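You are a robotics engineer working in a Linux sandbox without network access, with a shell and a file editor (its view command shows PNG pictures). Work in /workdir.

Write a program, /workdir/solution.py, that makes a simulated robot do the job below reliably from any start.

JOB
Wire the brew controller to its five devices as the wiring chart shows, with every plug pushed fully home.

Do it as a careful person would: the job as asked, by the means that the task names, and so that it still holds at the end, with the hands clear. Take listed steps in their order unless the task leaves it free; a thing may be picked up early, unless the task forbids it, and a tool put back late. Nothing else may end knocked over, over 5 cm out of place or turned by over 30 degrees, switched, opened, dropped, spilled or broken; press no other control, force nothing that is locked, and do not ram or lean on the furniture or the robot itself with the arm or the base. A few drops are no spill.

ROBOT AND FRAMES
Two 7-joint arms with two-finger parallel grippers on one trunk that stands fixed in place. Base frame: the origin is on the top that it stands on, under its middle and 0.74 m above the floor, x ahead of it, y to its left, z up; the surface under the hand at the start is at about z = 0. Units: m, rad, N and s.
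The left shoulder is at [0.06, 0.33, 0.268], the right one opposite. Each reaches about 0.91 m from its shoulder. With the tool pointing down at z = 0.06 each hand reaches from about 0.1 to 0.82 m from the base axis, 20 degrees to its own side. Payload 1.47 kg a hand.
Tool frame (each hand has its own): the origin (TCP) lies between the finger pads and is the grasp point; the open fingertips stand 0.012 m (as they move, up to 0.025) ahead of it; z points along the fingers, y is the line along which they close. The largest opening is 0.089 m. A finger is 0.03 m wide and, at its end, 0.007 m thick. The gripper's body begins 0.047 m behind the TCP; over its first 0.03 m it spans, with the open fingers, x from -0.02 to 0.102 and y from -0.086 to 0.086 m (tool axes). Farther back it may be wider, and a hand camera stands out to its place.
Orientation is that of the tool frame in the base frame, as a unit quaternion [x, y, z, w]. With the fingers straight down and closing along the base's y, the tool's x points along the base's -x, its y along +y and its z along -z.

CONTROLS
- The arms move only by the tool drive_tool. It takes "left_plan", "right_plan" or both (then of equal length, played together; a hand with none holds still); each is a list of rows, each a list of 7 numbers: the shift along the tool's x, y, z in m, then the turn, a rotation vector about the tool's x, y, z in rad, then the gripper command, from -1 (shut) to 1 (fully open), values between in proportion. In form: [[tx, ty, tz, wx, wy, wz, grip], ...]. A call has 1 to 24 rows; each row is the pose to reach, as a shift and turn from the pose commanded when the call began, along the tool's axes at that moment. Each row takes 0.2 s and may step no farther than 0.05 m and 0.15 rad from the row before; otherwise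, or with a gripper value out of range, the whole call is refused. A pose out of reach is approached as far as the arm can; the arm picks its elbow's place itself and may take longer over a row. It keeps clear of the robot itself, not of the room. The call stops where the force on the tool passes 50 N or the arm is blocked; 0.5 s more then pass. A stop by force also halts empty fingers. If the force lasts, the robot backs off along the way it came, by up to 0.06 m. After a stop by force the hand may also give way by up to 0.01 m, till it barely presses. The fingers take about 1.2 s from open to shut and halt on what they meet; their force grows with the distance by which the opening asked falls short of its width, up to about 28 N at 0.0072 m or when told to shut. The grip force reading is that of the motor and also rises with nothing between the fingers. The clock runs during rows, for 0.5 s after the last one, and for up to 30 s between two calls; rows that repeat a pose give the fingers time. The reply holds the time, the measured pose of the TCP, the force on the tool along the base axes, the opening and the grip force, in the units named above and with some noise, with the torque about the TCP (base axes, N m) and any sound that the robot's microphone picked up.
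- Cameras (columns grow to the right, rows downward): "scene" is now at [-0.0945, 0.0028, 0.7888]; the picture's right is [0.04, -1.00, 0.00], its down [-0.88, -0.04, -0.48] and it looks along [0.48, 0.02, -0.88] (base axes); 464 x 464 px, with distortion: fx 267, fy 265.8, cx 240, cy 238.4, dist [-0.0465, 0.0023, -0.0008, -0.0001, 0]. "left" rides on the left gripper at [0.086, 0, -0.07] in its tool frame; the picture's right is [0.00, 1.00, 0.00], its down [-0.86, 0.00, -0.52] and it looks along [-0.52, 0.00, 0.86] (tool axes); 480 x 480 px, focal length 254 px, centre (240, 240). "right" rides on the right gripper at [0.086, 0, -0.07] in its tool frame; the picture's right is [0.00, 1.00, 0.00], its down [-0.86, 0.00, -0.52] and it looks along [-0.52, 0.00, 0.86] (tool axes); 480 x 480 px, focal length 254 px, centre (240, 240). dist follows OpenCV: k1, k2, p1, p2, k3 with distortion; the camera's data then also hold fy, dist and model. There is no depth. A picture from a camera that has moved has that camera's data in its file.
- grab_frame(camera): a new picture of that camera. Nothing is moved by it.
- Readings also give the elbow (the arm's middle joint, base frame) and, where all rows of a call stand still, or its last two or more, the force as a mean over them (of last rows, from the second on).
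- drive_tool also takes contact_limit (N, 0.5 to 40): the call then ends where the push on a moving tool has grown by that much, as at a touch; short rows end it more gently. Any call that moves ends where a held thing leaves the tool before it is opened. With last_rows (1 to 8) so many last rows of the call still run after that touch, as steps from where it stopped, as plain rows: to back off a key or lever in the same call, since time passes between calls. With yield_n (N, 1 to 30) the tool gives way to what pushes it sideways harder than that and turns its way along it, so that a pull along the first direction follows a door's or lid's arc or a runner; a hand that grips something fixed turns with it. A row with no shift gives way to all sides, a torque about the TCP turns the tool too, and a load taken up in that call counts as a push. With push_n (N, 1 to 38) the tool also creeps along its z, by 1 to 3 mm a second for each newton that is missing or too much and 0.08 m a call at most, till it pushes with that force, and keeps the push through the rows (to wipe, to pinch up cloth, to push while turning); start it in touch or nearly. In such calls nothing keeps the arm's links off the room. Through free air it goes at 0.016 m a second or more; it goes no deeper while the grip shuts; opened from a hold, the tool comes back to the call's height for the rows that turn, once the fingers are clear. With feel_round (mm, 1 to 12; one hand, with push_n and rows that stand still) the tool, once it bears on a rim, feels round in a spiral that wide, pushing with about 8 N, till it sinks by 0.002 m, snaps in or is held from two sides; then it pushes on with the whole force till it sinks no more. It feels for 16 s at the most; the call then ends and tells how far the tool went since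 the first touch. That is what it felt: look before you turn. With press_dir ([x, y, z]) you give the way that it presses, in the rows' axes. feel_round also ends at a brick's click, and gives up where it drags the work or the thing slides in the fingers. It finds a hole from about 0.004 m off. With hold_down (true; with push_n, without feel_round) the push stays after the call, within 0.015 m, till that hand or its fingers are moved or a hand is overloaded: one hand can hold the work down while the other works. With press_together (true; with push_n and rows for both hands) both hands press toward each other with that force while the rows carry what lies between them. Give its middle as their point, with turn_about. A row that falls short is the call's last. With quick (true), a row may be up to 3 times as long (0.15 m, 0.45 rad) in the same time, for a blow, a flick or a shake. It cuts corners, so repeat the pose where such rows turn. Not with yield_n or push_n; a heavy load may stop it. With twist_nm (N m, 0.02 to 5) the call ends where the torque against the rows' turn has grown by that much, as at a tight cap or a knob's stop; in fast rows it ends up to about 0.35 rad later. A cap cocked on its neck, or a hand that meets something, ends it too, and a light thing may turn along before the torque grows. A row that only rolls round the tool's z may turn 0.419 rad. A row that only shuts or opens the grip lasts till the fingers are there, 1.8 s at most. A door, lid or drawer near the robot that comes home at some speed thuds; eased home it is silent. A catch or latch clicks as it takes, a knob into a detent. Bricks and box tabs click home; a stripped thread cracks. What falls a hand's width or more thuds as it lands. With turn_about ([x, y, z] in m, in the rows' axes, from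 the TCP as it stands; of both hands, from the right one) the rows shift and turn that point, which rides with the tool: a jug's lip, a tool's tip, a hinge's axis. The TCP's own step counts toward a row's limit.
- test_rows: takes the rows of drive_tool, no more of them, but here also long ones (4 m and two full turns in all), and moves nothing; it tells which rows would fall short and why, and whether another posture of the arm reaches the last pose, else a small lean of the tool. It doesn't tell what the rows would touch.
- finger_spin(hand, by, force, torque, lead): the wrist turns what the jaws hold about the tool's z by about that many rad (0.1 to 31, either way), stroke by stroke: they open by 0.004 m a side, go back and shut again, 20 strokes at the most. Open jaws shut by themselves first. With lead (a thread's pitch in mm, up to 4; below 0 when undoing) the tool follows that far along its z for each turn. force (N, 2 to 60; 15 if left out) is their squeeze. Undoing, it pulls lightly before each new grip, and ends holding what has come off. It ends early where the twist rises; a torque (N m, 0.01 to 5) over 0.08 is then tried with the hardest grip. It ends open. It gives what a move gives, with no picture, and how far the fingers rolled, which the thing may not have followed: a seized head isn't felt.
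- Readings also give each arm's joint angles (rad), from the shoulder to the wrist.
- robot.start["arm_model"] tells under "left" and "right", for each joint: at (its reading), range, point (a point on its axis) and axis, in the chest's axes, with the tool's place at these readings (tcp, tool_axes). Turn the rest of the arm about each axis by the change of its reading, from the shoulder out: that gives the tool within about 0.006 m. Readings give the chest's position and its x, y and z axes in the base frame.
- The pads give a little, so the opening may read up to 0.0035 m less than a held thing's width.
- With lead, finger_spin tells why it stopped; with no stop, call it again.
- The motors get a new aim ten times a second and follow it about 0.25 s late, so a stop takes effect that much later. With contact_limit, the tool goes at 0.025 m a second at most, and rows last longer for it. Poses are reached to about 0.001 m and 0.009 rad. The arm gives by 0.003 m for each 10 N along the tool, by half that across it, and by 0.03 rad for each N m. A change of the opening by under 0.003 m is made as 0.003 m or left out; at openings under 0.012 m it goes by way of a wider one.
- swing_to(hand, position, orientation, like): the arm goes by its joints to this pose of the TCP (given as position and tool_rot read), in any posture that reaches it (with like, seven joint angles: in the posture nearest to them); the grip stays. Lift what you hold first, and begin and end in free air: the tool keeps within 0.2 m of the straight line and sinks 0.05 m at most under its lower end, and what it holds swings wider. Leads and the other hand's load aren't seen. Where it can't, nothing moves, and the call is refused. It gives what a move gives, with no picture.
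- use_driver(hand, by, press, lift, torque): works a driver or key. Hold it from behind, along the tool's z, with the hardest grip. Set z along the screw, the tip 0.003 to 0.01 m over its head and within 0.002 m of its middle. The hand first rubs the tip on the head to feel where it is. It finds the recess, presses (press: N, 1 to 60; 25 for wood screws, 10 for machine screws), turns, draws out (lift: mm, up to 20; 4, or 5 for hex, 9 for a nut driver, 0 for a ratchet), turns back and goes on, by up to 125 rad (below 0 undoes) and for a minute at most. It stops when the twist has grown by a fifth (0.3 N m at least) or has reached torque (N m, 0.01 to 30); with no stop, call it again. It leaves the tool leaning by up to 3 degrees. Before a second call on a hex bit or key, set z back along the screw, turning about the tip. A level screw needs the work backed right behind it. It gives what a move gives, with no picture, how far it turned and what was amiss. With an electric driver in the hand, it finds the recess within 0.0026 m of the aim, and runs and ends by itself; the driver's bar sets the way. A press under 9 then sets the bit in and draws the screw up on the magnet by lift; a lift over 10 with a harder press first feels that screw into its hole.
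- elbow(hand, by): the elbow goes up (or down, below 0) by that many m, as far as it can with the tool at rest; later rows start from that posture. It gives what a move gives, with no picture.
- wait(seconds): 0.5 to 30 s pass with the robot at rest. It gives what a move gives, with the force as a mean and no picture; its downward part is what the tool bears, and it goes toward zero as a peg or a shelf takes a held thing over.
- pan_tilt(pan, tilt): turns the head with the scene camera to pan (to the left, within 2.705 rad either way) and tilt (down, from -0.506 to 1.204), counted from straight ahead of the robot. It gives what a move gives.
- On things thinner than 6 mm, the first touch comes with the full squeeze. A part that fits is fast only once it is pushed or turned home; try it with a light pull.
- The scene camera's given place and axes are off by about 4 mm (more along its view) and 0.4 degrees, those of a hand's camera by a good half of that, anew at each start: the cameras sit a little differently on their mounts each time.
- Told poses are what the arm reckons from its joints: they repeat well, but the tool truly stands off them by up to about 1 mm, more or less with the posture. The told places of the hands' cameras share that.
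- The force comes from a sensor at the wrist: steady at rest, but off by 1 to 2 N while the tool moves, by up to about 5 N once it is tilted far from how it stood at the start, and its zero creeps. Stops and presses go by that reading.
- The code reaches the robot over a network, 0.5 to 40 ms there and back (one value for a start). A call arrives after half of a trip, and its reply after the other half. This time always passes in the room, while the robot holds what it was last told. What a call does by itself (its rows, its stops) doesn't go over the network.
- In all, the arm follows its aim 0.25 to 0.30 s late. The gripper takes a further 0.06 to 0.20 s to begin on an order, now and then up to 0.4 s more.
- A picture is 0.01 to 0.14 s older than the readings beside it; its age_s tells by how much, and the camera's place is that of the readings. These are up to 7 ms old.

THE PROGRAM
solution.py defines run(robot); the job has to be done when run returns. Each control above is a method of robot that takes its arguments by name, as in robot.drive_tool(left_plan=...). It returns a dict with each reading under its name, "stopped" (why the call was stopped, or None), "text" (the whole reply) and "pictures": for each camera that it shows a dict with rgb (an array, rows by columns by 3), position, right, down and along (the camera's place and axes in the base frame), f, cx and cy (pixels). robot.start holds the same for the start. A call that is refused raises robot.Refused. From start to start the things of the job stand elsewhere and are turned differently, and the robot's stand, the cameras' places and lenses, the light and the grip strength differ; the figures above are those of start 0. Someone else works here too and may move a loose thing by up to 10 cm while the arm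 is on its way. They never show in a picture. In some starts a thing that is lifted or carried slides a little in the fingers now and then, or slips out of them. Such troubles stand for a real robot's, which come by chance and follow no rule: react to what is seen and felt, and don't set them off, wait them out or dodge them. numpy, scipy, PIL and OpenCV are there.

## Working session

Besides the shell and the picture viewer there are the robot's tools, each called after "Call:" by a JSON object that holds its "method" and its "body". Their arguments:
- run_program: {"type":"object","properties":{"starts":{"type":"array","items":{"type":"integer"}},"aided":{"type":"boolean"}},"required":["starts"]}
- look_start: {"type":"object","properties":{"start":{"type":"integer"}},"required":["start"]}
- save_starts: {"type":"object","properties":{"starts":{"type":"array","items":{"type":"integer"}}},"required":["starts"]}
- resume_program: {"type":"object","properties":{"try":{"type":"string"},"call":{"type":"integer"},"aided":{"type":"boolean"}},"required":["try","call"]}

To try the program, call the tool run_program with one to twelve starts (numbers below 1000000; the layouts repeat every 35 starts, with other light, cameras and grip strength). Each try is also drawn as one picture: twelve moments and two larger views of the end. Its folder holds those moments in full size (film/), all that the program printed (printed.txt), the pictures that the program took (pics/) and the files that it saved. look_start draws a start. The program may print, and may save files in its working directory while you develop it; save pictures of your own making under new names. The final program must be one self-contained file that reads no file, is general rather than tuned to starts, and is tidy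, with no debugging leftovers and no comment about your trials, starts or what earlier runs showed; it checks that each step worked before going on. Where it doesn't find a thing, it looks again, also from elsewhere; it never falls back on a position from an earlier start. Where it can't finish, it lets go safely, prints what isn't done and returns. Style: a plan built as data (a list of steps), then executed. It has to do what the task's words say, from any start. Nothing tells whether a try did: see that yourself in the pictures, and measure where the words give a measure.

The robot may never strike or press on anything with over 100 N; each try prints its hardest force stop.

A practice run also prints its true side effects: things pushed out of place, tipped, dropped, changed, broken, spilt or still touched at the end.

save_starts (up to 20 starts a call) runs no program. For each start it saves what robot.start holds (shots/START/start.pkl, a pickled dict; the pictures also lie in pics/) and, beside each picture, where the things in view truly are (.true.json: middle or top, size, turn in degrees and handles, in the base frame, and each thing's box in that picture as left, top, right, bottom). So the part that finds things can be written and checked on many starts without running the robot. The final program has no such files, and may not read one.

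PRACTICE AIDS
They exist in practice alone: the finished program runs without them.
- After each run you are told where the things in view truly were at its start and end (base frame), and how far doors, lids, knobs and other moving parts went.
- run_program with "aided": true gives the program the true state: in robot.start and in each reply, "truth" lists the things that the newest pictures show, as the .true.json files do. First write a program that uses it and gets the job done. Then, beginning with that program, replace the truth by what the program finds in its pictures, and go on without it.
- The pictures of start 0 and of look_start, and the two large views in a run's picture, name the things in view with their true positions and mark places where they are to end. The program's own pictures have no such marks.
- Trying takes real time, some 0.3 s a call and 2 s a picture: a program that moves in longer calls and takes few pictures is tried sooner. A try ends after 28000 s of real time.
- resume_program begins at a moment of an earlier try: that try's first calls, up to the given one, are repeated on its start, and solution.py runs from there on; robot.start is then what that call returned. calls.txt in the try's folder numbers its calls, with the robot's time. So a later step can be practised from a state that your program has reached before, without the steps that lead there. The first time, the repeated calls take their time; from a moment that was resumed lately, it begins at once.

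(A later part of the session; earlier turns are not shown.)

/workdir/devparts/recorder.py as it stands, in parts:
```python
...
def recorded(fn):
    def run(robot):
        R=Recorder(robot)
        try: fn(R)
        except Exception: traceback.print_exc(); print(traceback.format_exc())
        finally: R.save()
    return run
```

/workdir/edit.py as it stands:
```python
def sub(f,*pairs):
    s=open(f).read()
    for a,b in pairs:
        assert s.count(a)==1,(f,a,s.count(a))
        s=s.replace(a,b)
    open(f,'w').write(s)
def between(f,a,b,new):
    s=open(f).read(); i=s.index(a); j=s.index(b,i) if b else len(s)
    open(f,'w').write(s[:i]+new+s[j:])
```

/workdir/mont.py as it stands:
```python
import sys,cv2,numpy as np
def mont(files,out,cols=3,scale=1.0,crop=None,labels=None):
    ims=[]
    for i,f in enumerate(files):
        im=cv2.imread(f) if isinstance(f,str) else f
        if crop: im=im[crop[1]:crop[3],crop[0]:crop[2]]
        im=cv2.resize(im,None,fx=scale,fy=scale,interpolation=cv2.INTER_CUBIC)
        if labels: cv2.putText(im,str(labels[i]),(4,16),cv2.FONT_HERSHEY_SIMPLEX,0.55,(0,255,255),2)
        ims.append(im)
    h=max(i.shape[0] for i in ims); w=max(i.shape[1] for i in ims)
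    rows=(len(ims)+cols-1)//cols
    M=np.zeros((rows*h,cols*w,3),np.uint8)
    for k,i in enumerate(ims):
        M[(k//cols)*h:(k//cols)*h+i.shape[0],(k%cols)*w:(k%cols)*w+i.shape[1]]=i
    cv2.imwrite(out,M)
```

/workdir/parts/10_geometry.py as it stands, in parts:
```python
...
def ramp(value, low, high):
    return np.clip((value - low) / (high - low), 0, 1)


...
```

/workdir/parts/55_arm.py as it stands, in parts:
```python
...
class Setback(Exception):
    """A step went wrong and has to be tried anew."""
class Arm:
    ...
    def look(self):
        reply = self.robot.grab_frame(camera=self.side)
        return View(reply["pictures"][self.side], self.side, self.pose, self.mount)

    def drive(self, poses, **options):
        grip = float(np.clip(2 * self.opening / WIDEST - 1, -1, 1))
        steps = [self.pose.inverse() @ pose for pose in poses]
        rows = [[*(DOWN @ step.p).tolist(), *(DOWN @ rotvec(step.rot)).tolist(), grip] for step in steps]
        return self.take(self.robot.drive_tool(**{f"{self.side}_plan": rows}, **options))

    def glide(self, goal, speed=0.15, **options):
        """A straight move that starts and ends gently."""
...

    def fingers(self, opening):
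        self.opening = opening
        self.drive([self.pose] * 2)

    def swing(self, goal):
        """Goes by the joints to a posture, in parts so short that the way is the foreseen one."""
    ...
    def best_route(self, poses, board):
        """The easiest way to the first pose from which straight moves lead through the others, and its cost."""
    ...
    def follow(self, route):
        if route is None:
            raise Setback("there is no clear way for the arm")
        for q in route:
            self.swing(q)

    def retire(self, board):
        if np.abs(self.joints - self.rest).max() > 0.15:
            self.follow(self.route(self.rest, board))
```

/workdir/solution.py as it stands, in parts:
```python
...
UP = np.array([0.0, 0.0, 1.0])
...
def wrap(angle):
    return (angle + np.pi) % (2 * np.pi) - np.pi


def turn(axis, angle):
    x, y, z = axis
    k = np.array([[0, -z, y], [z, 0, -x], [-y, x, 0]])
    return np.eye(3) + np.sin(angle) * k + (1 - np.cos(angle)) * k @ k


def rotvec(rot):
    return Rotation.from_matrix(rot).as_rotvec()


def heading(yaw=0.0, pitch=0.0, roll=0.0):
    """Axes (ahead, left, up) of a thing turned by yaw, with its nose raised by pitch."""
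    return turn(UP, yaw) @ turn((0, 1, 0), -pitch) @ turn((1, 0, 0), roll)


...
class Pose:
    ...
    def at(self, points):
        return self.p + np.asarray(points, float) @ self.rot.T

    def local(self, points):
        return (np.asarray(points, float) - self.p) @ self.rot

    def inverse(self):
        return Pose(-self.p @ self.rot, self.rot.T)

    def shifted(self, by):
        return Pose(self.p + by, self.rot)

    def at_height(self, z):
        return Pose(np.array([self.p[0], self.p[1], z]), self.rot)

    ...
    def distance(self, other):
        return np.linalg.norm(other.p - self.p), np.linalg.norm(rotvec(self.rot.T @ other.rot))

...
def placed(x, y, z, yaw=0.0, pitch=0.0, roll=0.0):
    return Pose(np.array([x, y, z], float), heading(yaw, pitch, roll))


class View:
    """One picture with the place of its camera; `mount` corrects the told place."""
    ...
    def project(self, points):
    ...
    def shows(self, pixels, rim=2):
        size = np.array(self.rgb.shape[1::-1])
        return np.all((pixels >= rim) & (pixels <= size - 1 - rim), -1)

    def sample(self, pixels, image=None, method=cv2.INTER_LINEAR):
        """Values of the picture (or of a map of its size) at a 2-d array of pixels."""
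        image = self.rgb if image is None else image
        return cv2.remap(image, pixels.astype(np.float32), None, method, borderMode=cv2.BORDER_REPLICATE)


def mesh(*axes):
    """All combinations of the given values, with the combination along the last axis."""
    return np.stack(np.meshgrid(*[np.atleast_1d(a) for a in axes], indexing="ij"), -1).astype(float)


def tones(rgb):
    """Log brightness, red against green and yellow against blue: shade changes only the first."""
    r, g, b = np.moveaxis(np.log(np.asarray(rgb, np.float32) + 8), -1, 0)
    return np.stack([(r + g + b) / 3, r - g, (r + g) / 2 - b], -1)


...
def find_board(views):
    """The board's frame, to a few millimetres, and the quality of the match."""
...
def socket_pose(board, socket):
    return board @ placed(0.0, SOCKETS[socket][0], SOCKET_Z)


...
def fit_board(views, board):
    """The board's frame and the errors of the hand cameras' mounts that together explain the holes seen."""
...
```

View /workdir/runs/011_start0/film/11_423s.png

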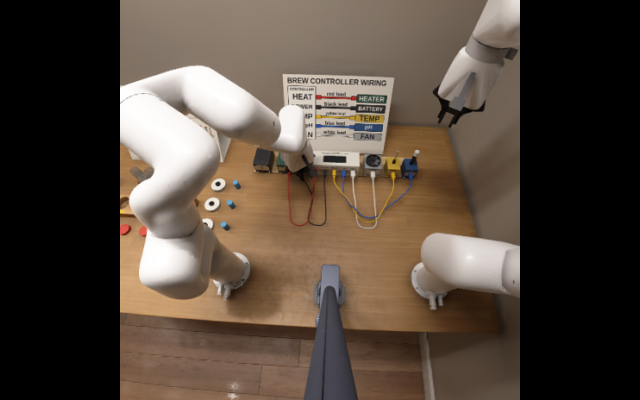

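```bash
cd /workdir && cat > parts/00_head.py <<'E'
"""Wires the brew controller to its five devices, one plug after the other.

The board that carries the devices is found in the pictures, and the sockets' holes fix its place and the
hand cameras' mounts. The plan is a list of steps, a plug and a socket each. Before each step the hands look
the table over and the steps that are left are put in the order that buries the fewest plugs under cords.
A plug that can't be taken cleanly where it lies is first shifted to a free place.
"""
from dataclasses import dataclass, field
from functools import lru_cache
from itertools import combinations

import cv2
import numpy as np
from scipy import ndimage
from scipy.optimize import least_squares
from scipy.spatial.transform import Rotation

E
cat > parts/05_data.py <<'E'
# ---------------------------------------------------------------- the things of the job
# Lengths are in metres. The board's frame stands on the table below the middle of the controller's face,
# with x into the face and y to the left.

# The wiring chart: each lead with its two sockets, the left one first.
WIRING = {
    "red": ("HEATER", "controller HEAT"),
    "black": ("BATTERY", "controller POWER"),
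    "yellow": ("controller TEMP", "TEMP"),
    "blue": ("controller pH", "pH"),
    "white": ("controller FAN", "FAN"),
}
# Each socket's place along the board, and the kind of plug that it takes.
SOCKETS = {
    "BATTERY": (0.290, "barrel"), "HEATER": (0.178, "barrel"),
    "controller HEAT": (0.074, "barrel"), "controller POWER": (0.037, "barrel"),
    "controller TEMP": (0.0, "jack"), "controller pH": (-0.037, "jack"), "controller FAN": (-0.074, "usb"),
    "FAN": (-0.152, "usb"), "TEMP": (-0.232, "jack"), "pH": (-0.302, "jack"),
}
SOCKET_Z = 0.0415


@dataclass(frozen=True)
class Kind:
    """A kind of plug: the body's width, the metal tip's length and width, the socket's hole."""
    width: float
    tip: float
    tip_width: float
    hole: tuple
    flat: bool = False


KINDS = {
    "barrel": Kind(0.013, 0.011, 0.0055, (0.0063, 0.0063)),
    "jack": Kind(0.013, 0.015, 0.0035, (0.0044, 0.0044)),
    "usb": Kind(0.017, 0.011, 0.012, (0.0135, 0.0056), flat=True),
}
BODY, NECK, CORD_LENGTH = 0.025, 0.010, 0.41
PLUG_Z, CORD_WIDTH = 0.0065, 0.004

# What the hands keep off, in the board's frame: x from, x to, y from, y to, top.
WALL_Y = -0.555
PLATE = (0.0, 0.11, -0.34, 0.335, 0.074)
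FIXTURES = [
    PLATE,
    (0.018, 0.038, -0.24, -0.224, 0.135),  # the TEMP probe
    (0.018, 0.038, -0.31, -0.294, 0.14),   # the pH probe
    (0.11, 0.5, -0.6, 0.6, 0.3),           # the chart
    (-0.5, -0.045, 0.372, 0.5, 0.04),      # bells and lids
    (-0.5, 0.5, 0.5, 1.0, 0.3),            # taller things beside them
    (-1.0, 1.0, -1.0, WALL_Y, 2.0),
]
# The height that a swinging hand keeps, over the board's x.
SKYLINE = ([-0.02, 0.02, 0.07, 0.1, 0.24, 0.25], [0.07, 0.17, 0.17, 0.3, 0.3, 2.0])

# ---------------------------------------------------------------- the robot

WIDEST, FINGERTIP = 0.089, 0.0254
FINGER_ROW = 258  # a hand's picture shows no finger above this row
HAND_CORNERS = [(0, 0.05, -0.02), (0, -0.05, -0.02), (-0.11, 0, 0.05), (0.02, 0.086, 0.047), (0.02, -0.086, 0.047)]
# Undersides of the hand above its fingers: x from, x to, half width, height over the TCP.
HAND_PARTS = [(-0.008, 0.008, 0.045, 0.02), (-0.008, 0.008, 0.063, 0.033), (-0.03, 0.025, 0.054, 0.048),
              (-0.113, -0.03, 0.025, 0.065), (-0.037, 0.037, 0.054, 0.08), (0.03, 0.057, 0.025, 0.08)]
REST = {"left": [-0.35, -0.45, 0.1, 2.0, 0.05, 1.6, -2.6], "right": [-0.15, -0.45, 0.2, 2.0, 0.1, 1.6, -2.6]}
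RAISED = [0.1, -0.4, 0.5, 2.1]

GRIP = (-0.020, 0.0, 0.0205)  # the TCP, from the middle of the front of a plug's body
FINGER_PLAY = 0.011           # how much wider than a thing the fingers come down round it
CARRY_Z, SWING_Z = 0.09, 0.18
FIRM_PUSH, HARDEST_PUSH = 18.0, 38.0
MOST_TRIES = 10


def kind_of(colour):
    return KINDS[SOCKETS[WIRING[colour][0]][1]]


E
cat > parts/30_table.py <<'E'
# ---------------------------------------------------------------- seeing the leads

@dataclass(eq=False)
class Plug:
    """A plug as seen: the middle of its body's front and its cord's course, in the board's frame."""
    colour: str
    pose: Pose
    score: float
    cord: np.ndarray

    @property
    def middle(self):
        return self.pose.at((-BODY / 2, 0, 0))


def outline(kind, lean=(0.0, 0.0)):
    """Points round the middle of a plug, weighted up inside it and down outside; `lean` is its top's offset."""
    points = mesh(np.arange(-0.024, 0.022, 0.001), np.arange(-0.016, 0.0161, 0.001)).reshape(-1, 2)
    x, y = points[:, 0], np.abs(points[:, 1])
    outside = np.maximum(x, y - 0.0035)
    for share in (-0.5, 0.25, 1.0):
        beyond = np.abs(points - share * np.asarray(lean)) - (BODY / 2, kind.width / 2)
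        outside = np.minimum(outside, beyond.max(-1))
    used = (outside < 0.004) & ~((x > 0) & (outside > 0) & (y < kind.tip_width / 2 + 0.001))
    weights = (-np.tanh(outside / 0.001) * np.where(y < 0.003, 0.3, 1.0))[used]
    return points[used], weights / weights.clip(0).sum()


class TopView:
    """A level plane over the table as a map of lead colours, put together from hand pictures."""
    CELL, CORNER, SIZE = 0.001, np.array([-0.36, -0.48]), (410, 920)

    def __init__(self, views, board, z=PLUG_Z):
        self.z, self.board = z, board
        self.cells = mesh(*[c + self.CELL * np.arange(n) for c, n in zip(self.CORNER, self.SIZE)], z)[:, :, 0]
        self.slant = np.full((*self.SIZE, 2), 9, np.float32)
        self.contrast = np.zeros((*self.SIZE, 3), np.float32)
        for view in views:
            self.add(view)

    def add(self, view, overrule=False):
        """Takes in a picture where it looks down more steeply than those before, or wherever it is steep enough."""
        eye, pixels = self.board.local(view.eye.p), view.project(self.board.at(self.cells))
        x, y = self.cells[..., 0], self.cells[..., 1]
        plate = (x > -0.001) & (y > PLATE[2]) & (y < PLATE[3])
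        seen = view.shows(pixels) & (pixels[..., 1] < FINGER_ROW) & ~plate
        slant = (self.cells[..., :2] - eye[:2]) / (eye[2] - self.z)
        steepness = np.linalg.norm(slant, axis=-1)
        better = seen & (steepness < (0.8 if overrule else np.linalg.norm(self.slant, axis=-1)))
        if better.any():
            self.contrast[better] = self.against_table(tones(view.sample(pixels)), seen, steepness < 0.8)[better]
            self.slant[better] = slant[better]
        self.seen = self.slant[..., 0] < 9
        self.shares = self.sort_colours(cv2.GaussianBlur(self.contrast, (0, 0), 0.7))

    @staticmethod
    def against_table(picture, seen, near):
        """The tones less those of the bare table close by, as brightness, hue and fullness of colour."""
        contrast = picture - np.median(picture[seen & near] if (seen & near).any() else picture[seen], 0)
        light, redness, warmth = np.moveaxis(contrast, -1, 0)
        contrast = np.dstack([light, redness - 0.5 * warmth, warmth + 0.3 * light])
        bare = seen & np.all(np.abs(contrast[..., 1:]) < (0.09, 0.22), -1) & (warmth > -0.26)
        weight = cv2.erode(bare.astype(np.uint8), np.ones((3, 3))).astype(np.float32)[..., None]
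        blurred = cv2.GaussianBlur(np.dstack([contrast * weight, weight]), (0, 0), 9)
        return contrast - blurred[..., :3] / (blurred[..., 3:] + 0.01)

    @staticmethod
    def sort_colours(contrast):
        """For each lead colour, the share of each cell that shows it."""
        def share(strength, least):
            return ramp(strength / np.maximum(cv2.dilate(strength, np.ones((7, 7))), least), 0.3, 0.85)

        light, hue, full = np.moveaxis(contrast, -1, 0)
        blue = cv2.dilate(ramp(-full - 0.25 * np.abs(light), 0.58, 0.72), np.ones((5, 5)))
        return {"red": share(hue, 0.42),
                "yellow": share(np.minimum(-2 * hue, full), 0.5),
                "blue": share(-full, 1.0) * blue,
                "black": share(-full, 0.42) * ramp(-light, -0.02, 0.1) * (1 - blue),
                "white": share(np.minimum(light, 0.4 * light - 1.3 * full), 0.45) * (1 - blue)}

    def read(self, layer, points):
        cells = (np.asarray(points)[..., :2] - self.CORNER) / self.CELL
        return ndimage.map_coordinates(layer, np.moveaxis(cells, -1, 0), order=1, output=np.float32)

    def slant_at(self, point):
        """How far a thing seems shifted in the map for each metre that it lies above the plane."""
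        cell = np.clip((point[:2] - self.CORNER) / self.CELL, 0, np.array(self.SIZE) - 1).astype(int)
        return self.slant[tuple(cell)] * self.seen[tuple(cell)]

    def best_fit(self, colour, shape, poses):
        """Of the given (x, y, yaw), the one where an outline covers its colour best, and how well."""
        (points, weights), poses = shape, poses.reshape(-1, 3)
        x, y, yaw = poses.T[:, :, None]
        spots = np.stack([x + np.cos(yaw) * points[:, 0] - np.sin(yaw) * points[:, 1],
                          y + np.sin(yaw) * points[:, 0] + np.cos(yaw) * points[:, 1]], -1)
        scores = self.read(self.shares[colour], spots) @ weights
        return poses[scores.argmax()], scores.max()

    def fit_plug(self, colour, middle):
        """The plug that best explains a blob of a lead's colour; its cord tells which way round it lies."""
        kind, near, options = kind_of(colour), np.arange(-2, 3), []
        poses = (*middle, 0) + mesh(0.003 * near, 0.003 * near, np.arange(24) * np.pi / 12)
        rough = self.best_fit(colour, outline(kind), poses)[0]
        for best in (rough, rough + (0, 0, np.pi)):
            shape = outline(kind, PLUG_Z * self.slant_at(middle) @ heading(best[2])[:2, :2])
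            for step in (0.002, 0.0008, 0.0003):
                best, score = self.best_fit(colour, shape, best + step * mesh(near, near, 40 * near))
            pose = placed(best[0], best[1], self.z, best[2]) @ placed(BODY / 2, 0, 0)
            cord = self.trace_cord(colour, pose.at((-BODY - NECK, 0, 0))[:2], pose.yaw + np.pi)
            options.append(Plug(colour, pose, score, cord))
        return max(options, key=lambda plug: plug.score + 0.02 * min(len(plug.cord), 10))

    def trace_cord(self, colour, here, way, most=45):
        """Points 4 mm apart along a cord, for as far as it can be followed."""
        layer, course, hidden = cv2.GaussianBlur(self.shares[colour], (0, 0), 1.2), [], 0
        while len(course) < most and hidden < 6:
            bends = np.linspace(-0.45, 0.45, 19)
            rays = np.stack([np.cos(way + bends), np.sin(way + bends)], -1)
            seen = self.read(layer, here + rays[:, None] * np.array([0.004, 0.008, 0.012, 0.016])[:, None])
            best = (seen @ (0.4, 0.3, 0.2, 0.1) - 0.2 * np.abs(bends)).argmax()
            here, way = here + 0.004 * rays[best], way + bends[best]
            hidden = 0 if seen[best, 0] > 0.35 else hidden + 1
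            course.append(here)
        return np.array(course[:len(course) - hidden]).reshape(-1, 2)

    def plugs(self, colour, seated=()):
        """The loose plugs of a colour, the likeliest first, given the sockets that hold one already."""
        blobs = cv2.GaussianBlur(self.shares[colour], (0, 0), 4)
        peaks = np.argwhere((blobs > 0.45) & (blobs == ndimage.maximum_filter(blobs, 15)))
        peaks = sorted(peaks, key=lambda peak: -blobs[tuple(peak)])[:14]
        found = [self.fit_plug(colour, self.CORNER + self.CELL * peak) for peak in peaks]
        raised = [np.array([-BODY / 2, SOCKETS[socket][0]]) for socket in seated]
        kept, taken = [], [point + (SOCKET_Z - self.z) * self.slant_at(point) for point in raised]
        for plug in sorted(found, key=lambda plug: -plug.score):
            apart = all(np.linalg.norm(plug.middle[:2] - other) > 0.0115 for other in taken)
            if apart and plug.score > 0.42 and len(plug.cord) >= 3:
                kept, taken = kept + [plug], taken + [plug.middle[:2]]
        return kept[:2 - len(seated)]

    def seat_gap(self, colour, socket):
        """How far a plug stands out of its socket, or None where there is none; for a map at the sockets' height."""
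        middle = np.array([-BODY / 2, SOCKETS[socket][0], 0.0])
        points, weights = outline(kind_of(colour), PLUG_Z * self.slant_at(middle))
        rear = points[:, 0] < 0
        poses = middle + mesh(np.arange(-0.014, 0.004, 0.0005), np.arange(-0.002, 0.0021, 0.0005), 0)
        best, score = self.best_fit(colour, (points[rear], weights[rear] / weights[rear].clip(0).sum()), poses)
        return (middle[0] - best[0] if score > 0.4 else None), score


E
cat > parts/40_holds.py <<'E'
# ---------------------------------------------------------------- where to take a lead, and where to lay it

@dataclass(eq=False)
class Hold:
    """A place to take a lead by, in the board's frame; `back` is its distance behind the hold on the body."""
    plug: Plug
    hand: Pose
    width: float
    back: float = 0.0
    backwards: bool = False
    clutter: dict = field(default_factory=dict)

    @property
    def opening(self):
        return self.width + FINGER_PLAY

    @property
    def lookout(self):
        """The hand's pose above the hold from which its camera sees both the hold and the plug."""
        return self.hand.at_height(0.135 + 1.4 * self.back)


def hand_room(hand, opening, seated):
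    """The room that an upright hand leaves to the fixtures and to the plugs in the sockets."""
    parts = [(-0.015, 0.015, opening / 2 + 0.007, -FINGERTIP), (-0.008, 0.008, opening / 2 + 0.014, -0.015)]
    points = np.concatenate([mesh(np.linspace(x0, x1, 7), np.linspace(-half, half, 11), z).reshape(-1, 3)
                             for x0, x1, half, z in parts + HAND_PARTS])
    x, y, z = hand.at(points).T
    plugs = [(-BODY - NECK - 0.01, 0.0, SOCKETS[socket][0] - 0.009, SOCKETS[socket][0] + 0.009, SOCKET_Z + PLUG_Z)
             for socket in seated]
    return min(np.max([x0 - x, x - x1, y0 - y, y - y1, z - top], 0).min() for x0, x1, y0, y1, top in FIXTURES + plugs)


def clutter(top, hold):
    """For each lead, how much of it is in the way of the fingers; a cord across the hold counts about 1."""
    spots = mesh(np.arange(-0.017, 0.0221, 0.001), np.arange(-0.025, 0.0251, 0.001), 0).reshape(-1, 3)
    spots = spots[np.abs(spots[:, 1]) < hold.opening / 2 + 0.009]
    beside = np.abs(spots[:, 1]) > hold.width / 2 + 0.004
    alike = {"white": "black", "black": "white"}.get(hold.plug.colour)
    points = hold.hand.at(spots)
    on_plug = np.all(np.abs(hold.plug.pose.local(points)[:, :2] + (BODY / 2, 0)) < (0.026, 0.012), -1)
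    return {colour: top.read(layer, points[beside & ~on_plug if colour in (hold.plug.colour, alike) else ...]).sum()
            / 120 for colour, layer in top.shares.items()}


def holds_of(top, plug):
    """The hold on a plug's body first, then those along its cord, and each with the hand turned round."""
    holds = [Hold(plug, plug.pose @ placed(*GRIP), kind_of(plug.colour).width)]
    course = np.vstack([plug.pose.at([(-BODY - NECK + x, 0, 0) for x in (0.004, 0.0)])[:, :2], plug.cord])
    for index in range(3, min(len(course) - 3, 26), 2):
        span = course[index - 3:index + 4]
        ahead = span[0] - span[-1]
        hand = placed(*span.mean(0), FINGERTIP - 0.001, np.arctan2(ahead[1], ahead[0]))
        holds.append(Hold(plug, hand, CORD_WIDTH + 0.001, BODY + NECK + GRIP[0] + 0.004 * (index - 1)))
    for hold in holds:
        hold.clutter = clutter(top, hold)
    half_turn = placed(0, 0, 0, np.pi)
    return holds + [Hold(plug, hold.hand @ half_turn, hold.width, hold.back, True, hold.clutter) for hold in holds]


def free_place(top, hold, seated):
    """The hand's pose that lays a held plug on bare table close by, within its cord's reach."""
    bare = top.seen & (sum(top.shares.values()) < 0.4)
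    room = ndimage.distance_transform_edt(bare) * top.CELL
    yaw = np.copysign(1.3, hold.plug.pose.yaw) if hold.backwards else 0.0
    ahead = heading(yaw)[:, 0]
    fronts = mesh(np.arange(-0.24, -0.055, 0.01), np.arange(-0.34, 0.305, 0.01), hold.hand.p[2]).reshape(-1, 3)
    hands = fronts + (GRIP[0] - hold.back) * ahead
    clear = np.min([top.read(room, fronts + x * ahead) for x in (0.005, -0.015, -0.035)], 0)
    far = np.linalg.norm((fronts - hold.plug.pose.p)[:, :2], axis=1)
    cost = 80 * np.maximum(0.038 - clear, 0) + 3 * np.abs(far - 0.04) + 10 * np.maximum(fronts[:, 0] + 0.08, 0)
    cost += 40 * np.maximum(0.26 - top.board.at(hands)[:, 0], 0)
    for socket in seated:
        spare = CORD_LENGTH - hold.back - 0.13 - np.linalg.norm(hands[:, :2] - (0, SOCKETS[socket][0]), axis=1)
        cost += 40 * np.maximum(-spare, 0) * (socket in WIRING[hold.plug.colour])
    for index in np.argsort(cost):
        hand = placed(*hands[index], yaw + np.pi * hold.backwards)
        if hand_room(hand, hold.opening, seated) > 0.01:
            return hand


# ---------------------------------------------------------------- the plan

@dataclass(eq=False)
class Step:
    """One plug of a lead that is to go into one socket."""
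    colour: str
    socket: str
    plug: Plug = None
    tries: int = 0
    failed_holds: list = field(default_factory=list)


def drape(first, second):
    """The likely course of a cord between two plugs."""
    t = np.linspace(0, 1, 40)[:, None]
    weights = np.hstack([(1 - t) ** 3, 3 * t * (1 - t) ** 2, 3 * t * t * (1 - t), t ** 3])
    for reach in np.arange(0.02, 0.3, 0.01):
        ends = [end.at([(0, 0, 0), (-BODY - NECK - reach, 0, 0)])[:, :2] for end in (first, second)]
        course = weights @ np.vstack([ends[0], ends[1][::-1]])
        if np.linalg.norm(np.diff(course, axis=0), axis=1).sum() > CORD_LENGTH + BODY:
            break
    return course


def easiest_order(steps, top):
    """The steps in the order that leaves each plug least covered by cords when its turn comes."""
    leads = {colour: frozenset(step for step in steps if step.colour == colour) for colour in WIRING}
    lying = {step: holds_of(top, step.plug)[0].clutter for step in steps}

    @lru_cache(None)
    def course(colour, left):
        loose = {step.socket: step.plug.pose for step in left}
        return drape(*[loose.get(socket) or placed(0, SOCKETS[socket][0], 0) for socket in WIRING[colour]])

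    @lru_cache(None)
    def cover(step, colour, left):
        if left == leads[colour]:
            return min(lying[step][colour], 1.0)
        if colour == step.colour:
            far = np.linalg.norm(course(colour, left)[0] - course(colour, left)[-1])
            return 0.3 * lying[step][colour] + 5 * max(far - 0.15, 0)
        near = np.linalg.norm(course(colour, left) - step.plug.middle[:2], axis=1).min()
        return np.interp(near, (0.02, 0.07), (1, 0)) * np.interp(step.plug.middle[0], (-0.12, -0.06), (0.8, 1.5))

    @lru_cache(None)
    def best(left):
        options = []
        for step in (step for step in steps if step in left):
            cost, order = best(left - {step})
            cost = 0.97 * cost + sum(cover(step, colour, left & leads[colour]) for colour in WIRING)
            options.append((cost + 0.1 * len(left) * len(step.failed_holds), [step] + order))
        return min(options, key=lambda option: option[0], default=(0.0, []))

    return best(frozenset(steps))[1]


E
python - <<'E'
from edit import *
sub('parts/00_head.py',('from itertools import combinations\n',''))
sub('parts/55_arm.py',('''    def fingers(self, opening):''','''    def creep(self, goal, limit=5.0):
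        """Goes slowly where something may be in the way, and gives up at a touch or a tug."""
        stop = self.glide(goal, 0.08, contact_limit=limit)
        if stop or self.pose.distance(goal)[0] > 0.005:
            raise Setback(stop or "the hand falls short of its goal")

    def fingers(self, opening):'''))
E
cat > parts/70_job.py <<'E'

# ---------------------------------------------------------------- doing the job

# Places along the board and turns of the hand from which the sockets' holes are looked at.
HOLE_VIEWS = [("left", 0.23, 0.2), ("left", 0.04, -0.35), ("left", 0.04, 0.45),
              ("right", -0.23, -0.3), ("right", -0.04, 0.3), ("right", -0.04, -0.45)]


@dataclass
class Move:
    """How an arm gets to a hold, and where it lays the plug down; with no place, the plug goes into its socket."""
    arm: Arm
    route: list
    hold: Hold
    place: Pose


def lifted(hand):
    """The pose to which a hand rises from the table: back from the board, and high enough to turn."""
    return Pose(np.array([min(hand.p[0] - 0.015, -0.06), hand.p[1], CARRY_Z]), hand.rot)


def way_down(hold, place):
    """A slanting way down, which lays the plug out ahead of the hold."""
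    ahead = place @ placed(-hold.back if hold.backwards else hold.back, 0, 0)
    return [Pose(np.array([min(ahead.p[0], -0.06), ahead.p[1], CARRY_Z]), place.rot), place]


def way_in(socket, tip):
    """The hand's poses above the socket, before it and with the plug home; `tip` is the plug's end in the hand."""
    length = KINDS[SOCKETS[socket][1]].tip
    above, before, home = [placed(x, SOCKETS[socket][0], SOCKET_Z) @ tip.inverse() for x in (-0.022, -0.007, length)]
    return [above.at_height(CARRY_Z), before, home]


class Bench:
    """The two arms, and what is known of the board and the leads."""

    def __init__(self, robot):
        self.robot = robot
        self.arms = {side: Arm(robot, side) for side in ("left", "right")}
        self.busy = "left"
        self.board = self.top = self.views = None
        self.seated = []

    # ---- looking

    def use(self, side):
        """An arm to work with, once the other is out of its way."""
        self.arms["right" if side == "left" else "left"].retire(self.board)
        self.busy = side
        return self.arms[side]

    def view_from(self, side, pose):
        arm = self.use(side)
        arm.follow(arm.best_route([self.board @ pose], self.board)[1])
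        arm.drive([arm.pose])
        return arm.look()

    def find_sockets(self):
        self.board, match = find_board([View(picture) for picture in self.robot.start["pictures"].values()])
        views = [self.view_from(side, placed(0, y, 0, yaw) @ placed(-0.045, 0, 0.115, 0, 0.3))
                 for side, y, yaw in HOLE_VIEWS]
        self.board, mounts, holes = fit_board(views, self.board)
        say('board', match, self.board.p, self.board.yaw, len(holes))  # DEV
        for side, arm in self.arms.items():
            arm.mount = mounts[side]

    def survey(self):
        """Maps the table from above."""
        self.robot.tag = 'survey'  # DEV
        first, sign = self.busy, 1 if self.busy == "left" else -1
        stations = [(first, 0.25 * sign), (first, 0.0), ("right" if first == "left" else "left", -0.25 * sign)]
        self.views = [self.view_from(side, placed(-0.03, y, 0.24, 0, -0.25)) for side, y in stations]
        self.top = TopView(self.views, self.board)

    def loose_plugs(self, colour):
        return self.top.plugs(colour, [socket for socket in WIRING[colour] if socket in self.seated])

    def match_plugs(self, plan):
        """Gives each step the plug on its socket's side, where one is seen."""
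        for colour in WIRING:
            steps = sorted((step for step in plan if step.colour == colour), key=lambda s: -SOCKETS[s.socket][0])
            plugs = sorted(self.loose_plugs(colour), key=lambda plug: -plug.middle[1]) if steps else []
            for step, plug in zip(steps, plugs + [None, None]):
                step.plug = plug

    # ---- choosing

    def choose(self, step):
        """The best way on for a step: straight into the socket, or to a free place first."""
        options = []
        for hold in holds_of(self.top, step.plug):
            if hand_room(hold.hand, hold.opening, self.seated) > 0.003:
                failures = sum(hold.hand.distance(hand)[0] < 0.008 for hand in step.failed_holds)
                mess = sum(hold.clutter.values()) + failures
                options.append((1 + 0.7 * step.tries + 2 * mess + 8 * hold.back + hold.backwards, hold, True))
                if not hold.back and not hold.backwards:
                    options.append((6 * mess, hold, False))
        best, least = None, np.inf
        for cost, hold, shift in sorted(options, key=lambda option: option[0]):
            if cost + 0.5 > least:
                break
            place = free_place(self.top, hold, self.seated) if shift else None
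            tip = placed(*GRIP).inverse() @ placed(kind_of(step.colour).tip, 0, 0)
            way = [hold.lookout.at_height(max(hold.lookout.p[2], SWING_Z)), hold.hand, lifted(hold.hand),
                   *(way_down(hold, place) if shift else way_in(step.socket, tip))]
            for arm in self.arms.values():
                strain, route = arm.best_route([self.board @ pose for pose in way], self.board)
                if cost + strain < least:
                    best, least = Move(arm, route, hold, place), cost + strain
        if best is None:
            raise Setback("no hand can get at the plug")
        say('  choose', self.robot.n, best.arm.side, 'cost', round(least, 2), 'back', round(best.hold.back, 3), best.hold.backwards, {c: round(float(v), 2) for c, v in best.hold.clutter.items() if v > 0.03}, 'to', best.place and np.round(best.place.p[:2], 3).tolist())  # DEV
        return best

    def approach(self, step):
        """Brings a hand over the plug, and settles on a move by what its camera sees from there."""
        move = self.choose(step)
        for _ in range(3):
            arm, aim = self.use(move.arm.side), move.hold
            arm.rise(self.board)
            arm.follow(move.route)
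            arm.opening = aim.opening
            arm.move(self.board @ aim.lookout)
            arm.fingers(aim.opening)
            self.robot.tag = 'close ' + step.colour  # DEV
            self.top.add(arm.look(), overrule=True)
            plugs = [plug for plug in self.loose_plugs(step.colour)
                     if np.linalg.norm(plug.middle - step.plug.middle) < 0.02]
            if not plugs:
                raise Setback("the plug is no longer where it was seen")
            step.plug = min(plugs, key=lambda plug: np.linalg.norm(plug.middle - step.plug.middle))
            dev_error(self, step.plug)  # DEV
            move = self.choose(step)
            far, angle = aim.hand.distance(move.hold.hand)
            if move.arm is arm and far < 0.02 and angle < 0.3 and move.route[-1][5] * arm.joints[5] > 0:
                return move
        raise Setback("the pictures disagree on where to take the lead")

    # ---- handling

    def take(self, arm, hold):
        """Closes the fingers on a hold and lifts it; tells where the plug's front sits in the hand."""
        self.robot.tag = 'take'  # DEV
        arm.opening = hold.opening
        arm.move(self.board @ hold.hand.at_height(CARRY_Z + 0.02), within=0.001)
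        arm.fingers(hold.opening)
        if arm.glide(self.board @ hold.hand, 0.04, contact_limit=4):
            arm.drive([arm.pose.shifted(0.001 * UP)])
        hand = self.board.inverse() @ arm.pose
        if hand.distance(hold.hand)[0] > 0.006:
            raise Setback("the fingers can't get down round the lead")
        arm.fingers(0)
        say('  gap', arm.gap, hold.hand.local(hand.p))  # DEV
        if abs(arm.gap - hold.width) > (0.0035 if hold.back else 0.0013):
            raise Setback("the fingers don't hold the lead as they should")
        arm.creep(arm.pose.shifted(0.012 * UP))
        arm.creep(self.board @ lifted(hand))
        return Pose(hand.rot.T @ (0, 0, PLUG_Z - hand.p[2]) - (GRIP[0], 0, 0), hand.rot.T @ heading(hand.yaw))

    def lay_down(self, arm, hold, place):
        self.robot.tag = 'lay'  # DEV
        above, below = way_down(hold, place)
        try:
            arm.creep(self.board @ above)
        except Setback:
            below = (self.board.inverse() @ arm.pose).at_height(hold.hand.p[2])
        arm.glide(self.board @ below.shifted(0.002 * UP), 0.06, contact_limit=4)

    def insert(self, arm, step, front):
        """Brings the held plug into its socket and pushes until it has snapped in and goes no deeper."""
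        kind, mouth = kind_of(step.colour), socket_pose(self.board, step.socket)
        tip = front @ placed(kind.tip, 0, 0)
        above, before, home = [self.board @ pose for pose in way_in(step.socket, tip)]
        self.robot.tag = 'carry'  # DEV
        arm.creep(above)
        arm.creep(before)
        arm.move(before, 0.05, within=0.0003)
        self.robot.tag = 'ready ' + step.colour; arm.look(); self.robot.tag = 'push'  # DEV
        zero, arm.heard = arm.force, []
        arm.glide(home, 0.012, contact_limit=3)
        dev_state(arm, mouth, tip, zero, 'touch')  # DEV
        if mouth.local(arm.pose.at(tip.p))[0] < kind.tip - 0.007:
            arm.drive([arm.pose] * 3, feel_round=4, push_n=8, press_dir=[-1, 0, 0])
            dev_state(arm, mouth, tip, zero, 'felt')  # DEV
        if mouth.local(arm.pose.at(tip.p))[0] < 0.002 or not self.push(arm, mouth, tip, zero):
            arm.glide(arm.pose.shifted(before.p - home.p), 0.03)
            raise Setback("the plug doesn't go home")

    @staticmethod
    def push(arm, mouth, tip, zero):
        """Pushes straight, giving way sideways; tells whether the plug snapped in."""
        for _ in range(16):
            start, force = mouth.local(arm.pose.at(tip.p)), (arm.force - zero) @ mouth.rot
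            aim = start + (0.002, *np.clip(0.00015 * force[1:], -0.001, 0.001))
            arm.drive([mouth @ placed(*aim) @ tip.inverse()])
            gain, push = mouth.local(arm.pose.at(tip.p))[0] - start[0], (zero - arm.force) @ mouth.rot[:, 0]
            snapped = any("snap" in sound for sound in arm.heard)
            if push > HARDEST_PUSH or (snapped and push > FIRM_PUSH and gain < 0.0004):
                break
            if mouth.local(arm.pose.p)[0] > -0.016:
                break
        dev_state(arm, mouth, tip, zero, 'pushed')  # DEV
        for _ in range(4):
            if np.linalg.norm(arm.force - zero) > 2.5:
                arm.drive([arm.pose.shifted(0.00022 * (arm.force - zero))])
        return snapped

    def let_go(self, arm, opening):
        self.robot.tag = 'letgo'  # DEV
        arm.fingers(opening)
        arm.rise(self.board)

    def carry_out(self, step):
        """One try at a step; tells whether the plug is home, rather than just shifted."""
        move = self.approach(step)
        arm, hold = move.arm, move.hold
        try:
            front = self.take(arm, hold)
            if move.place:
                self.lay_down(arm, hold, move.place)
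            else:
                self.insert(arm, step, front)
        except Setback:
            step.failed_holds.append(hold.hand)
            if arm.opening == 0 and arm.gap > 0.002 and arm.pose.p[2] > 0.04:
                arm.glide(self.board @ lifted(self.board.inverse() @ arm.pose), 0.08, contact_limit=8)
                self.lay_down(arm, hold, free_place(self.top, hold, self.seated))
            raise
        finally:
            self.let_go(arm, hold.opening - 0.002)
        return move.place is None


def run(robot):
    bench = Bench(robot)
    plan = [Step(colour, socket) for colour, sockets in WIRING.items() for socket in sockets]
    bench.find_sockets()
    while plan:
        bench.survey()
        bench.match_plugs(plan)
        ready = [step for step in plan if step.plug and step.tries < MOST_TRIES]
        if not ready:
            break
        step = easiest_order(ready, bench.top)[0]
        say('==', robot.n, step.colour, step.socket, step.plug.pose.p[:2], round(step.plug.pose.yaw, 2), 'unseen', [s.socket for s in plan if not s.plug])  # DEV
        try:
            if bench.carry_out(step):
                bench.seated.append(step.socket)
                plan.remove(step)
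        except Setback as setback:
            print(f"{step.colour} lead to {step.socket}: {setback}")
        step.tries += 1
    top = None
    bench.survey()
    top = TopView(bench.views, bench.board, SOCKET_Z)
    say('seat', [(s, top.seat_gap(c, s)) for c in WIRING for s in WIRING[c]])  # DEV
    for arm in bench.arms.values():
        arm.retire(bench.board)
    for step in plan:
        print(f"Not done: the {step.colour} lead is not in {step.socket}.")
E
python - <<'E'
from edit import *
sub('parts/55_arm.py',('''    def retire(self, board):
        if np.abs(self.joints - self.rest).max() > 0.15:
''','''    def rise(self, board):
        """Goes straight up to the height from which the arm may swing."""
        if self.pose.p[2] < CARRY_Z - 0.005:
            self.glide(self.pose.at_height(CARRY_Z), 0.08, contact_limit=10)
        if self.pose.p[2] < SWING_Z - 0.01:
            self.glide(self.pose.at_height(SWING_Z))

    def retire(self, board):
        if np.abs(self.joints - self.rest).max() > 0.15:
            self.rise(board)
'''))
E
cat >> devparts/recorder.py <<'E'
def dev_error(bench,plug):
    T=[t for t in (bench.robot.truth or []) if t['name']==plug.colour+' plug']
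    if not T: return
    k=kind_of(plug.colour)
    Q=[bench.board.inverse()@placed(*t['centre'],np.radians(t['yaw']+90))@placed(t['size'][2]/2-k.tip,0,0) for t in T]
    q=min(Q,key=lambda q:np.linalg.norm(q.p-plug.pose.p))
    say('  seen',plug.colour,round(float(plug.score),2),'err',np.round(q.local(plug.pose.p)*1000,1),round(float(np.degrees(wrap(plug.pose.yaw-q.yaw)))))
def dev_state(arm,mouth,tip,zero,w):
    say('  ',w,np.round(mouth.local(arm.pose.at(tip.p))*1000,1),np.round(np.degrees(rotvec(arm.pose.rot@tip.rot@mouth.rot.T)),1),np.round(arm.force-zero,1),arm.heard[-1:] or '')
E
cat > build.sh <<'E'
#!/bin/bash
# build.sh [experiment.py]  : dev build with recorder;  build.sh final : clean build
cd /workdir
if [ "$1" = final ]; then cat parts/*.py | grep -v '# DEV$' > solution.py
else cat parts/*.py devparts/recorder.py $@ > solution.py; echo -e "\nrun = recorded(run)" >> solution.py; fi
python -m py_compile solution.py && wc -l solution.py
E
./build.sh; python --version
cat > t24.py <<'E'
from dev import *
class R: pass
for i in range(20):
    r=R(); r.start=start(i); b,m=find_board([View(p) for p in r.start['pictures'].values()]); o=[]
    for s in ('left','right'):
        a=Arm(r,s); rt=a.route(a.rest,b); o.append((len(rt) if rt else None,round(a.pose.p[2],2)))
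        a.joints=a.rest
        t0=time.time(); o.append([round(a.best_route([b@placed(-0.03,y,0.24,0,-0.25)],b)[0],1) for y in (0,0.25 if s=='left' else -0.25)]); t=time.time()-t0
    print(i,round(m,2),o,round(t,2))
E
python t24.py | sed 's/np.float64//g'
```

```text
1157 solution.py
Python 3.13.15
0 0.73 [(1, (0.28)), [(0.1), (0.1)], (1, (0.33)), [(0.1), (0.3)]] 0.17
1 0.7 [(1, (0.35)), [(0.1), (0.1)], (1, (0.29)), [(0.3), (0.5)]] 0.14
2 0.69 [(1, (0.3)), [(0.4), (0.0)], (1, (0.34)), [(0.1), (0.1)]] 0.12
3 0.73 [(1, (0.27)), [(0.1), (0.1)], (1, (0.32)), [(0.1), (0.4)]] 0.11
4 0.64 [(1, (0.38)), [(0.1), (-0.0)], (1, (0.35)), [(0.0), (0.2)]] 0.15
5 0.76 [(1, (0.36)), [(0.1), (0.1)], (1, (0.33)), [(0.3), (0.5)]] 0.13
6 0.72 [(1, (0.32)), [(0.1), (0.1)], (1, (0.29)), [(0.1), (0.3)]] 0.11
7 0.76 [(1, (0.35)), [(0.1), (0.1)], (1, (0.38)), [(0.1), (0.3)]] 0.11
8 0.71 [(1, (0.34)), [(0.1), (0.1)], (2, (0.27)), [(0.3), (0.3)]] 0.12
9 0.75 [(1, (0.29)), [(0.8), (0.0)], (1, (0.38)), [(0.0), (0.1)]] 0.15
10 0.74 [(1, (0.34)), [(0.1), (0.1)], (1, (0.3)), [(0.3), (0.5)]] 0.12
11 0.72 [(1, (0.32)), [(0.1), (0.1)], (1, (0.33)), [(0.0), (0.2)]] 0.16
12 0.74 [(1, (0.38)), [(0.1), (0.1)], (1, (0.31)), [(0.1), (0.2)]] 0.12
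13 0.69 [(1, (0.36)), [(0.1), (0.1)], (1, (0.29)), [(0.1), (0.2)]] 0.12
14 0.76 [(1, (0.36)), [(0.1), (0.1)], (1, (0.31)), [(0.3), (0.5)]] 0.13
15 0.72 [(1, (0.29)), [(0.1), (0.1)], (1, (0.38)), [(0.1), (0.3)]] 0.11
16 0.74 [(1, (0.32)), [(0.1), (0.1)], (1, (0.33)), [(0.1), (0.3)]] 0.16
17 0.76 [(1, (0.36)), [(0.1), (0.1)], (1, (0.32)), [(0.0), (0.1)]] 0.15
18 0.73 [(1, (0.32)), [(0.3), (0.0)], (1, (0.36)), [(0.1), (0.3)]] 0.12
19 0.74 [(1, (0.29)), [(0.1), (0.1)], (1, (0.38)), [(0.1), (0.3)]] 0.13
```

Call:
{"method": "run_program", "body": {"starts": [0], "aided": true}}

```text
start 0: the program ran to its end; ended at 26 s after 21 calls; force stops 0; side effects: none; picture: runs/013_start0/film.png
truly, at the start (base frame, m): red lead middle [0.263, 0.216, 0.003]; red plug middle [0.388, 0.271, 0.007], turned -79.0 degrees; red plug middle [0.391, 0.205, 0.007], turned -80.0 degrees; black lead middle [0.279, 0.141, 0.004]; black plug middle [0.403, 0.142, 0.007], turned -105.0 degrees; black plug middle [0.404, 0.079, 0.007], turned -105.0 degrees; blue lead middle [0.296, 0.038, 0.003]; blue plug middle [0.431, 0.027, 0.007], turned -109.0 degrees; blue plug middle [0.409, -0.037, 0.007], turned -109.0 degrees; white lead middle [0.261, -0.125, 0.003]; white plug middle [0.391, -0.095, 0.007], turned -92.0 degrees; white plug middle [0.388, -0.163, 0.007], turned -92.0 degrees; yellow lead middle [0.175, -0.219, 0.003]; yellow plug middle [0.309, -0.208, 0.007], turned -100.0 degrees; yellow plug middle [0.298, -0.275, 0.007], turned -100.0 degrees; airlock bell middle [0.395, 0.385, 0.019], turned -90.0 degrees
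truly, at the end (base frame, m): red lead middle [0.263, 0.216, 0.003]; red plug middle [0.388, 0.271, 0.007], turned -79.0 degrees; red plug middle [0.391, 0.205, 0.007], turned -80.0 degrees; black lead middle [0.279, 0.141, 0.004]; black plug middle [0.403, 0.142, 0.007], turned -105.0 degrees; black plug middle [0.404, 0.079, 0.007], turned -105.0 degrees; blue lead middle [0.296, 0.038, 0.003]; blue plug middle [0.431, 0.027, 0.007], turned -109.0 degrees; blue plug middle [0.409, -0.037, 0.007], turned -109.0 degrees; white lead middle [0.261, -0.125, 0.003]; white plug middle [0.391, -0.095, 0.007], turned -92.0 degrees; white plug middle [0.388, -0.163, 0.007], turned -92.0 degrees; yellow lead middle [0.175, -0.219, 0.003]; yellow plug middle [0.309, -0.208, 0.007], turned -100.0 degrees; yellow plug middle [0.298, -0.275, 0.007], turned -100.0 degrees; wiring chart middle [0.681, 0.0, 0.133], turned -90.0 degrees
Traceback (most recent call last):
  File "solution.py", line 1143, in run
    try: fn(R)
         ~~^^^
  File "solution.py", line 1090, in run
    bench.find_sockets()
    ~~~~~~~~~~~~~~~~~~^^
  File "solution.py", line 916, in find_sockets
    say('board', match, self.board.p, self.board.yaw, len(holes))  # DEV
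    ^^^
NameError: name 'say' is not defined
Traceback (most recent call last):
  File "solution.py", line 1143, in run
    try: fn(R)
         ~~^^^
  File "solution.py", line 1090, in run
    bench.find_sockets()
    ~~~~~~~~~~~~~~~~~~^^
  File "solution.py", line 916, in find_sockets
    say('board', match, self.board.p, self.board.yaw, len(holes))  # DEV
    ^^^
NameError: name 'say' is not defined
```

```bash
cd /workdir && cat >> devparts/recorder.py <<'E'
def say(*a):
    open('dev.txt','a').write(' '.join(str(np.round(x,4).tolist() if isinstance(x,np.ndarray) else round(float(x),4) if isinstance(x,(float,np.floating)) else x) for x in a).replace('np.float64','').replace('np.float32','')+'\n')
def print(*a):
    import builtins
    say('PRINT',*a); builtins.print(*a)
E
sed -i 's/traceback.print_exc(); print(traceback.format_exc())/print(traceback.format_exc())/' devparts/recorder.py; ./build.sh
```

```text
1162 solution.py
```

Call:
{"method": "run_program", "body": {"starts": [0], "aided": true}}

```text
start 0: the program ran to its end; ended at 1345 s after 873 calls; force stops 0; side effects: none; picture: runs/014_start0/film.png
truly, at the start (base frame, m): red lead middle [0.263, 0.216, 0.003]; red plug middle [0.388, 0.271, 0.007], turned -79.0 degrees; red plug middle [0.391, 0.205, 0.007], turned -80.0 degrees; black lead middle [0.279, 0.141, 0.004]; black plug middle [0.403, 0.142, 0.007], turned -105.0 degrees; black plug middle [0.404, 0.079, 0.007], turned -105.0 degrees; blue lead middle [0.296, 0.038, 0.003]; blue plug middle [0.431, 0.027, 0.007], turned -109.0 degrees; blue plug middle [0.409, -0.037, 0.007], turned -109.0 degrees; white lead middle [0.261, -0.125, 0.003]; white plug middle [0.391, -0.095, 0.007], turned -92.0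 degrees; white plug middle [0.388, -0.163, 0.007], turned -92.0 degrees; yellow lead middle [0.175, -0.219, 0.003]; yellow plug middle [0.309, -0.208, 0.007], turned -100.0 degrees; yellow plug middle [0.298, -0.275, 0.007], turned -100.0 degrees; airlock bell middle [0.395, 0.385, 0.019], turned -90.0 degrees
truly, at the end (base frame, m): red lead middle [0.328, 0.142, 0.018]; red plug middle [0.452, 0.178, 0.042], turned -90.0 degrees; red plug middle [0.452, 0.074, 0.042], turned -90.0 degrees; black lead middle [0.339, 0.167, 0.02]; black plug middle [0.452, 0.29, 0.042], turned -90.0 degrees; black plug middle [0.451, 0.038, 0.042], turned -92.0 degrees; blue lead middle [0.277, -0.067, 0.015]; blue plug middle [0.294, -0.018, 0.009], turned -92.0 degrees; blue plug middle [0.454, -0.037, 0.042], turned -90.0 degrees; white lead middle [0.326, -0.116, 0.018]; white plug middle [0.451, -0.074, 0.042], turned -90.0 degrees; white plug middle [0.451, -0.152, 0.042], turned -90.0 degrees; yellow lead middle [0.337, -0.122, 0.024]; yellow plug middle [0.454, 0.0, 0.042], turned -89.0 degrees; yellow plug middle [0.454, -0.232, 0.042], turned -90.0 degrees; airlock bell middle [0.395, 0.385, 0.019], turned -90.0 degrees
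blue lead to pH: the plug doesn't go home
blue lead to pH: the fingers don't hold the lead as they should
blue lead to pH: the fingers don't hold the lead as they should
blue lead to pH: the fingers don't hold the lead as they should
blue lead to pH: the fingers don't hold the lead as they should
Not done: the blue lead is not in pH.
```

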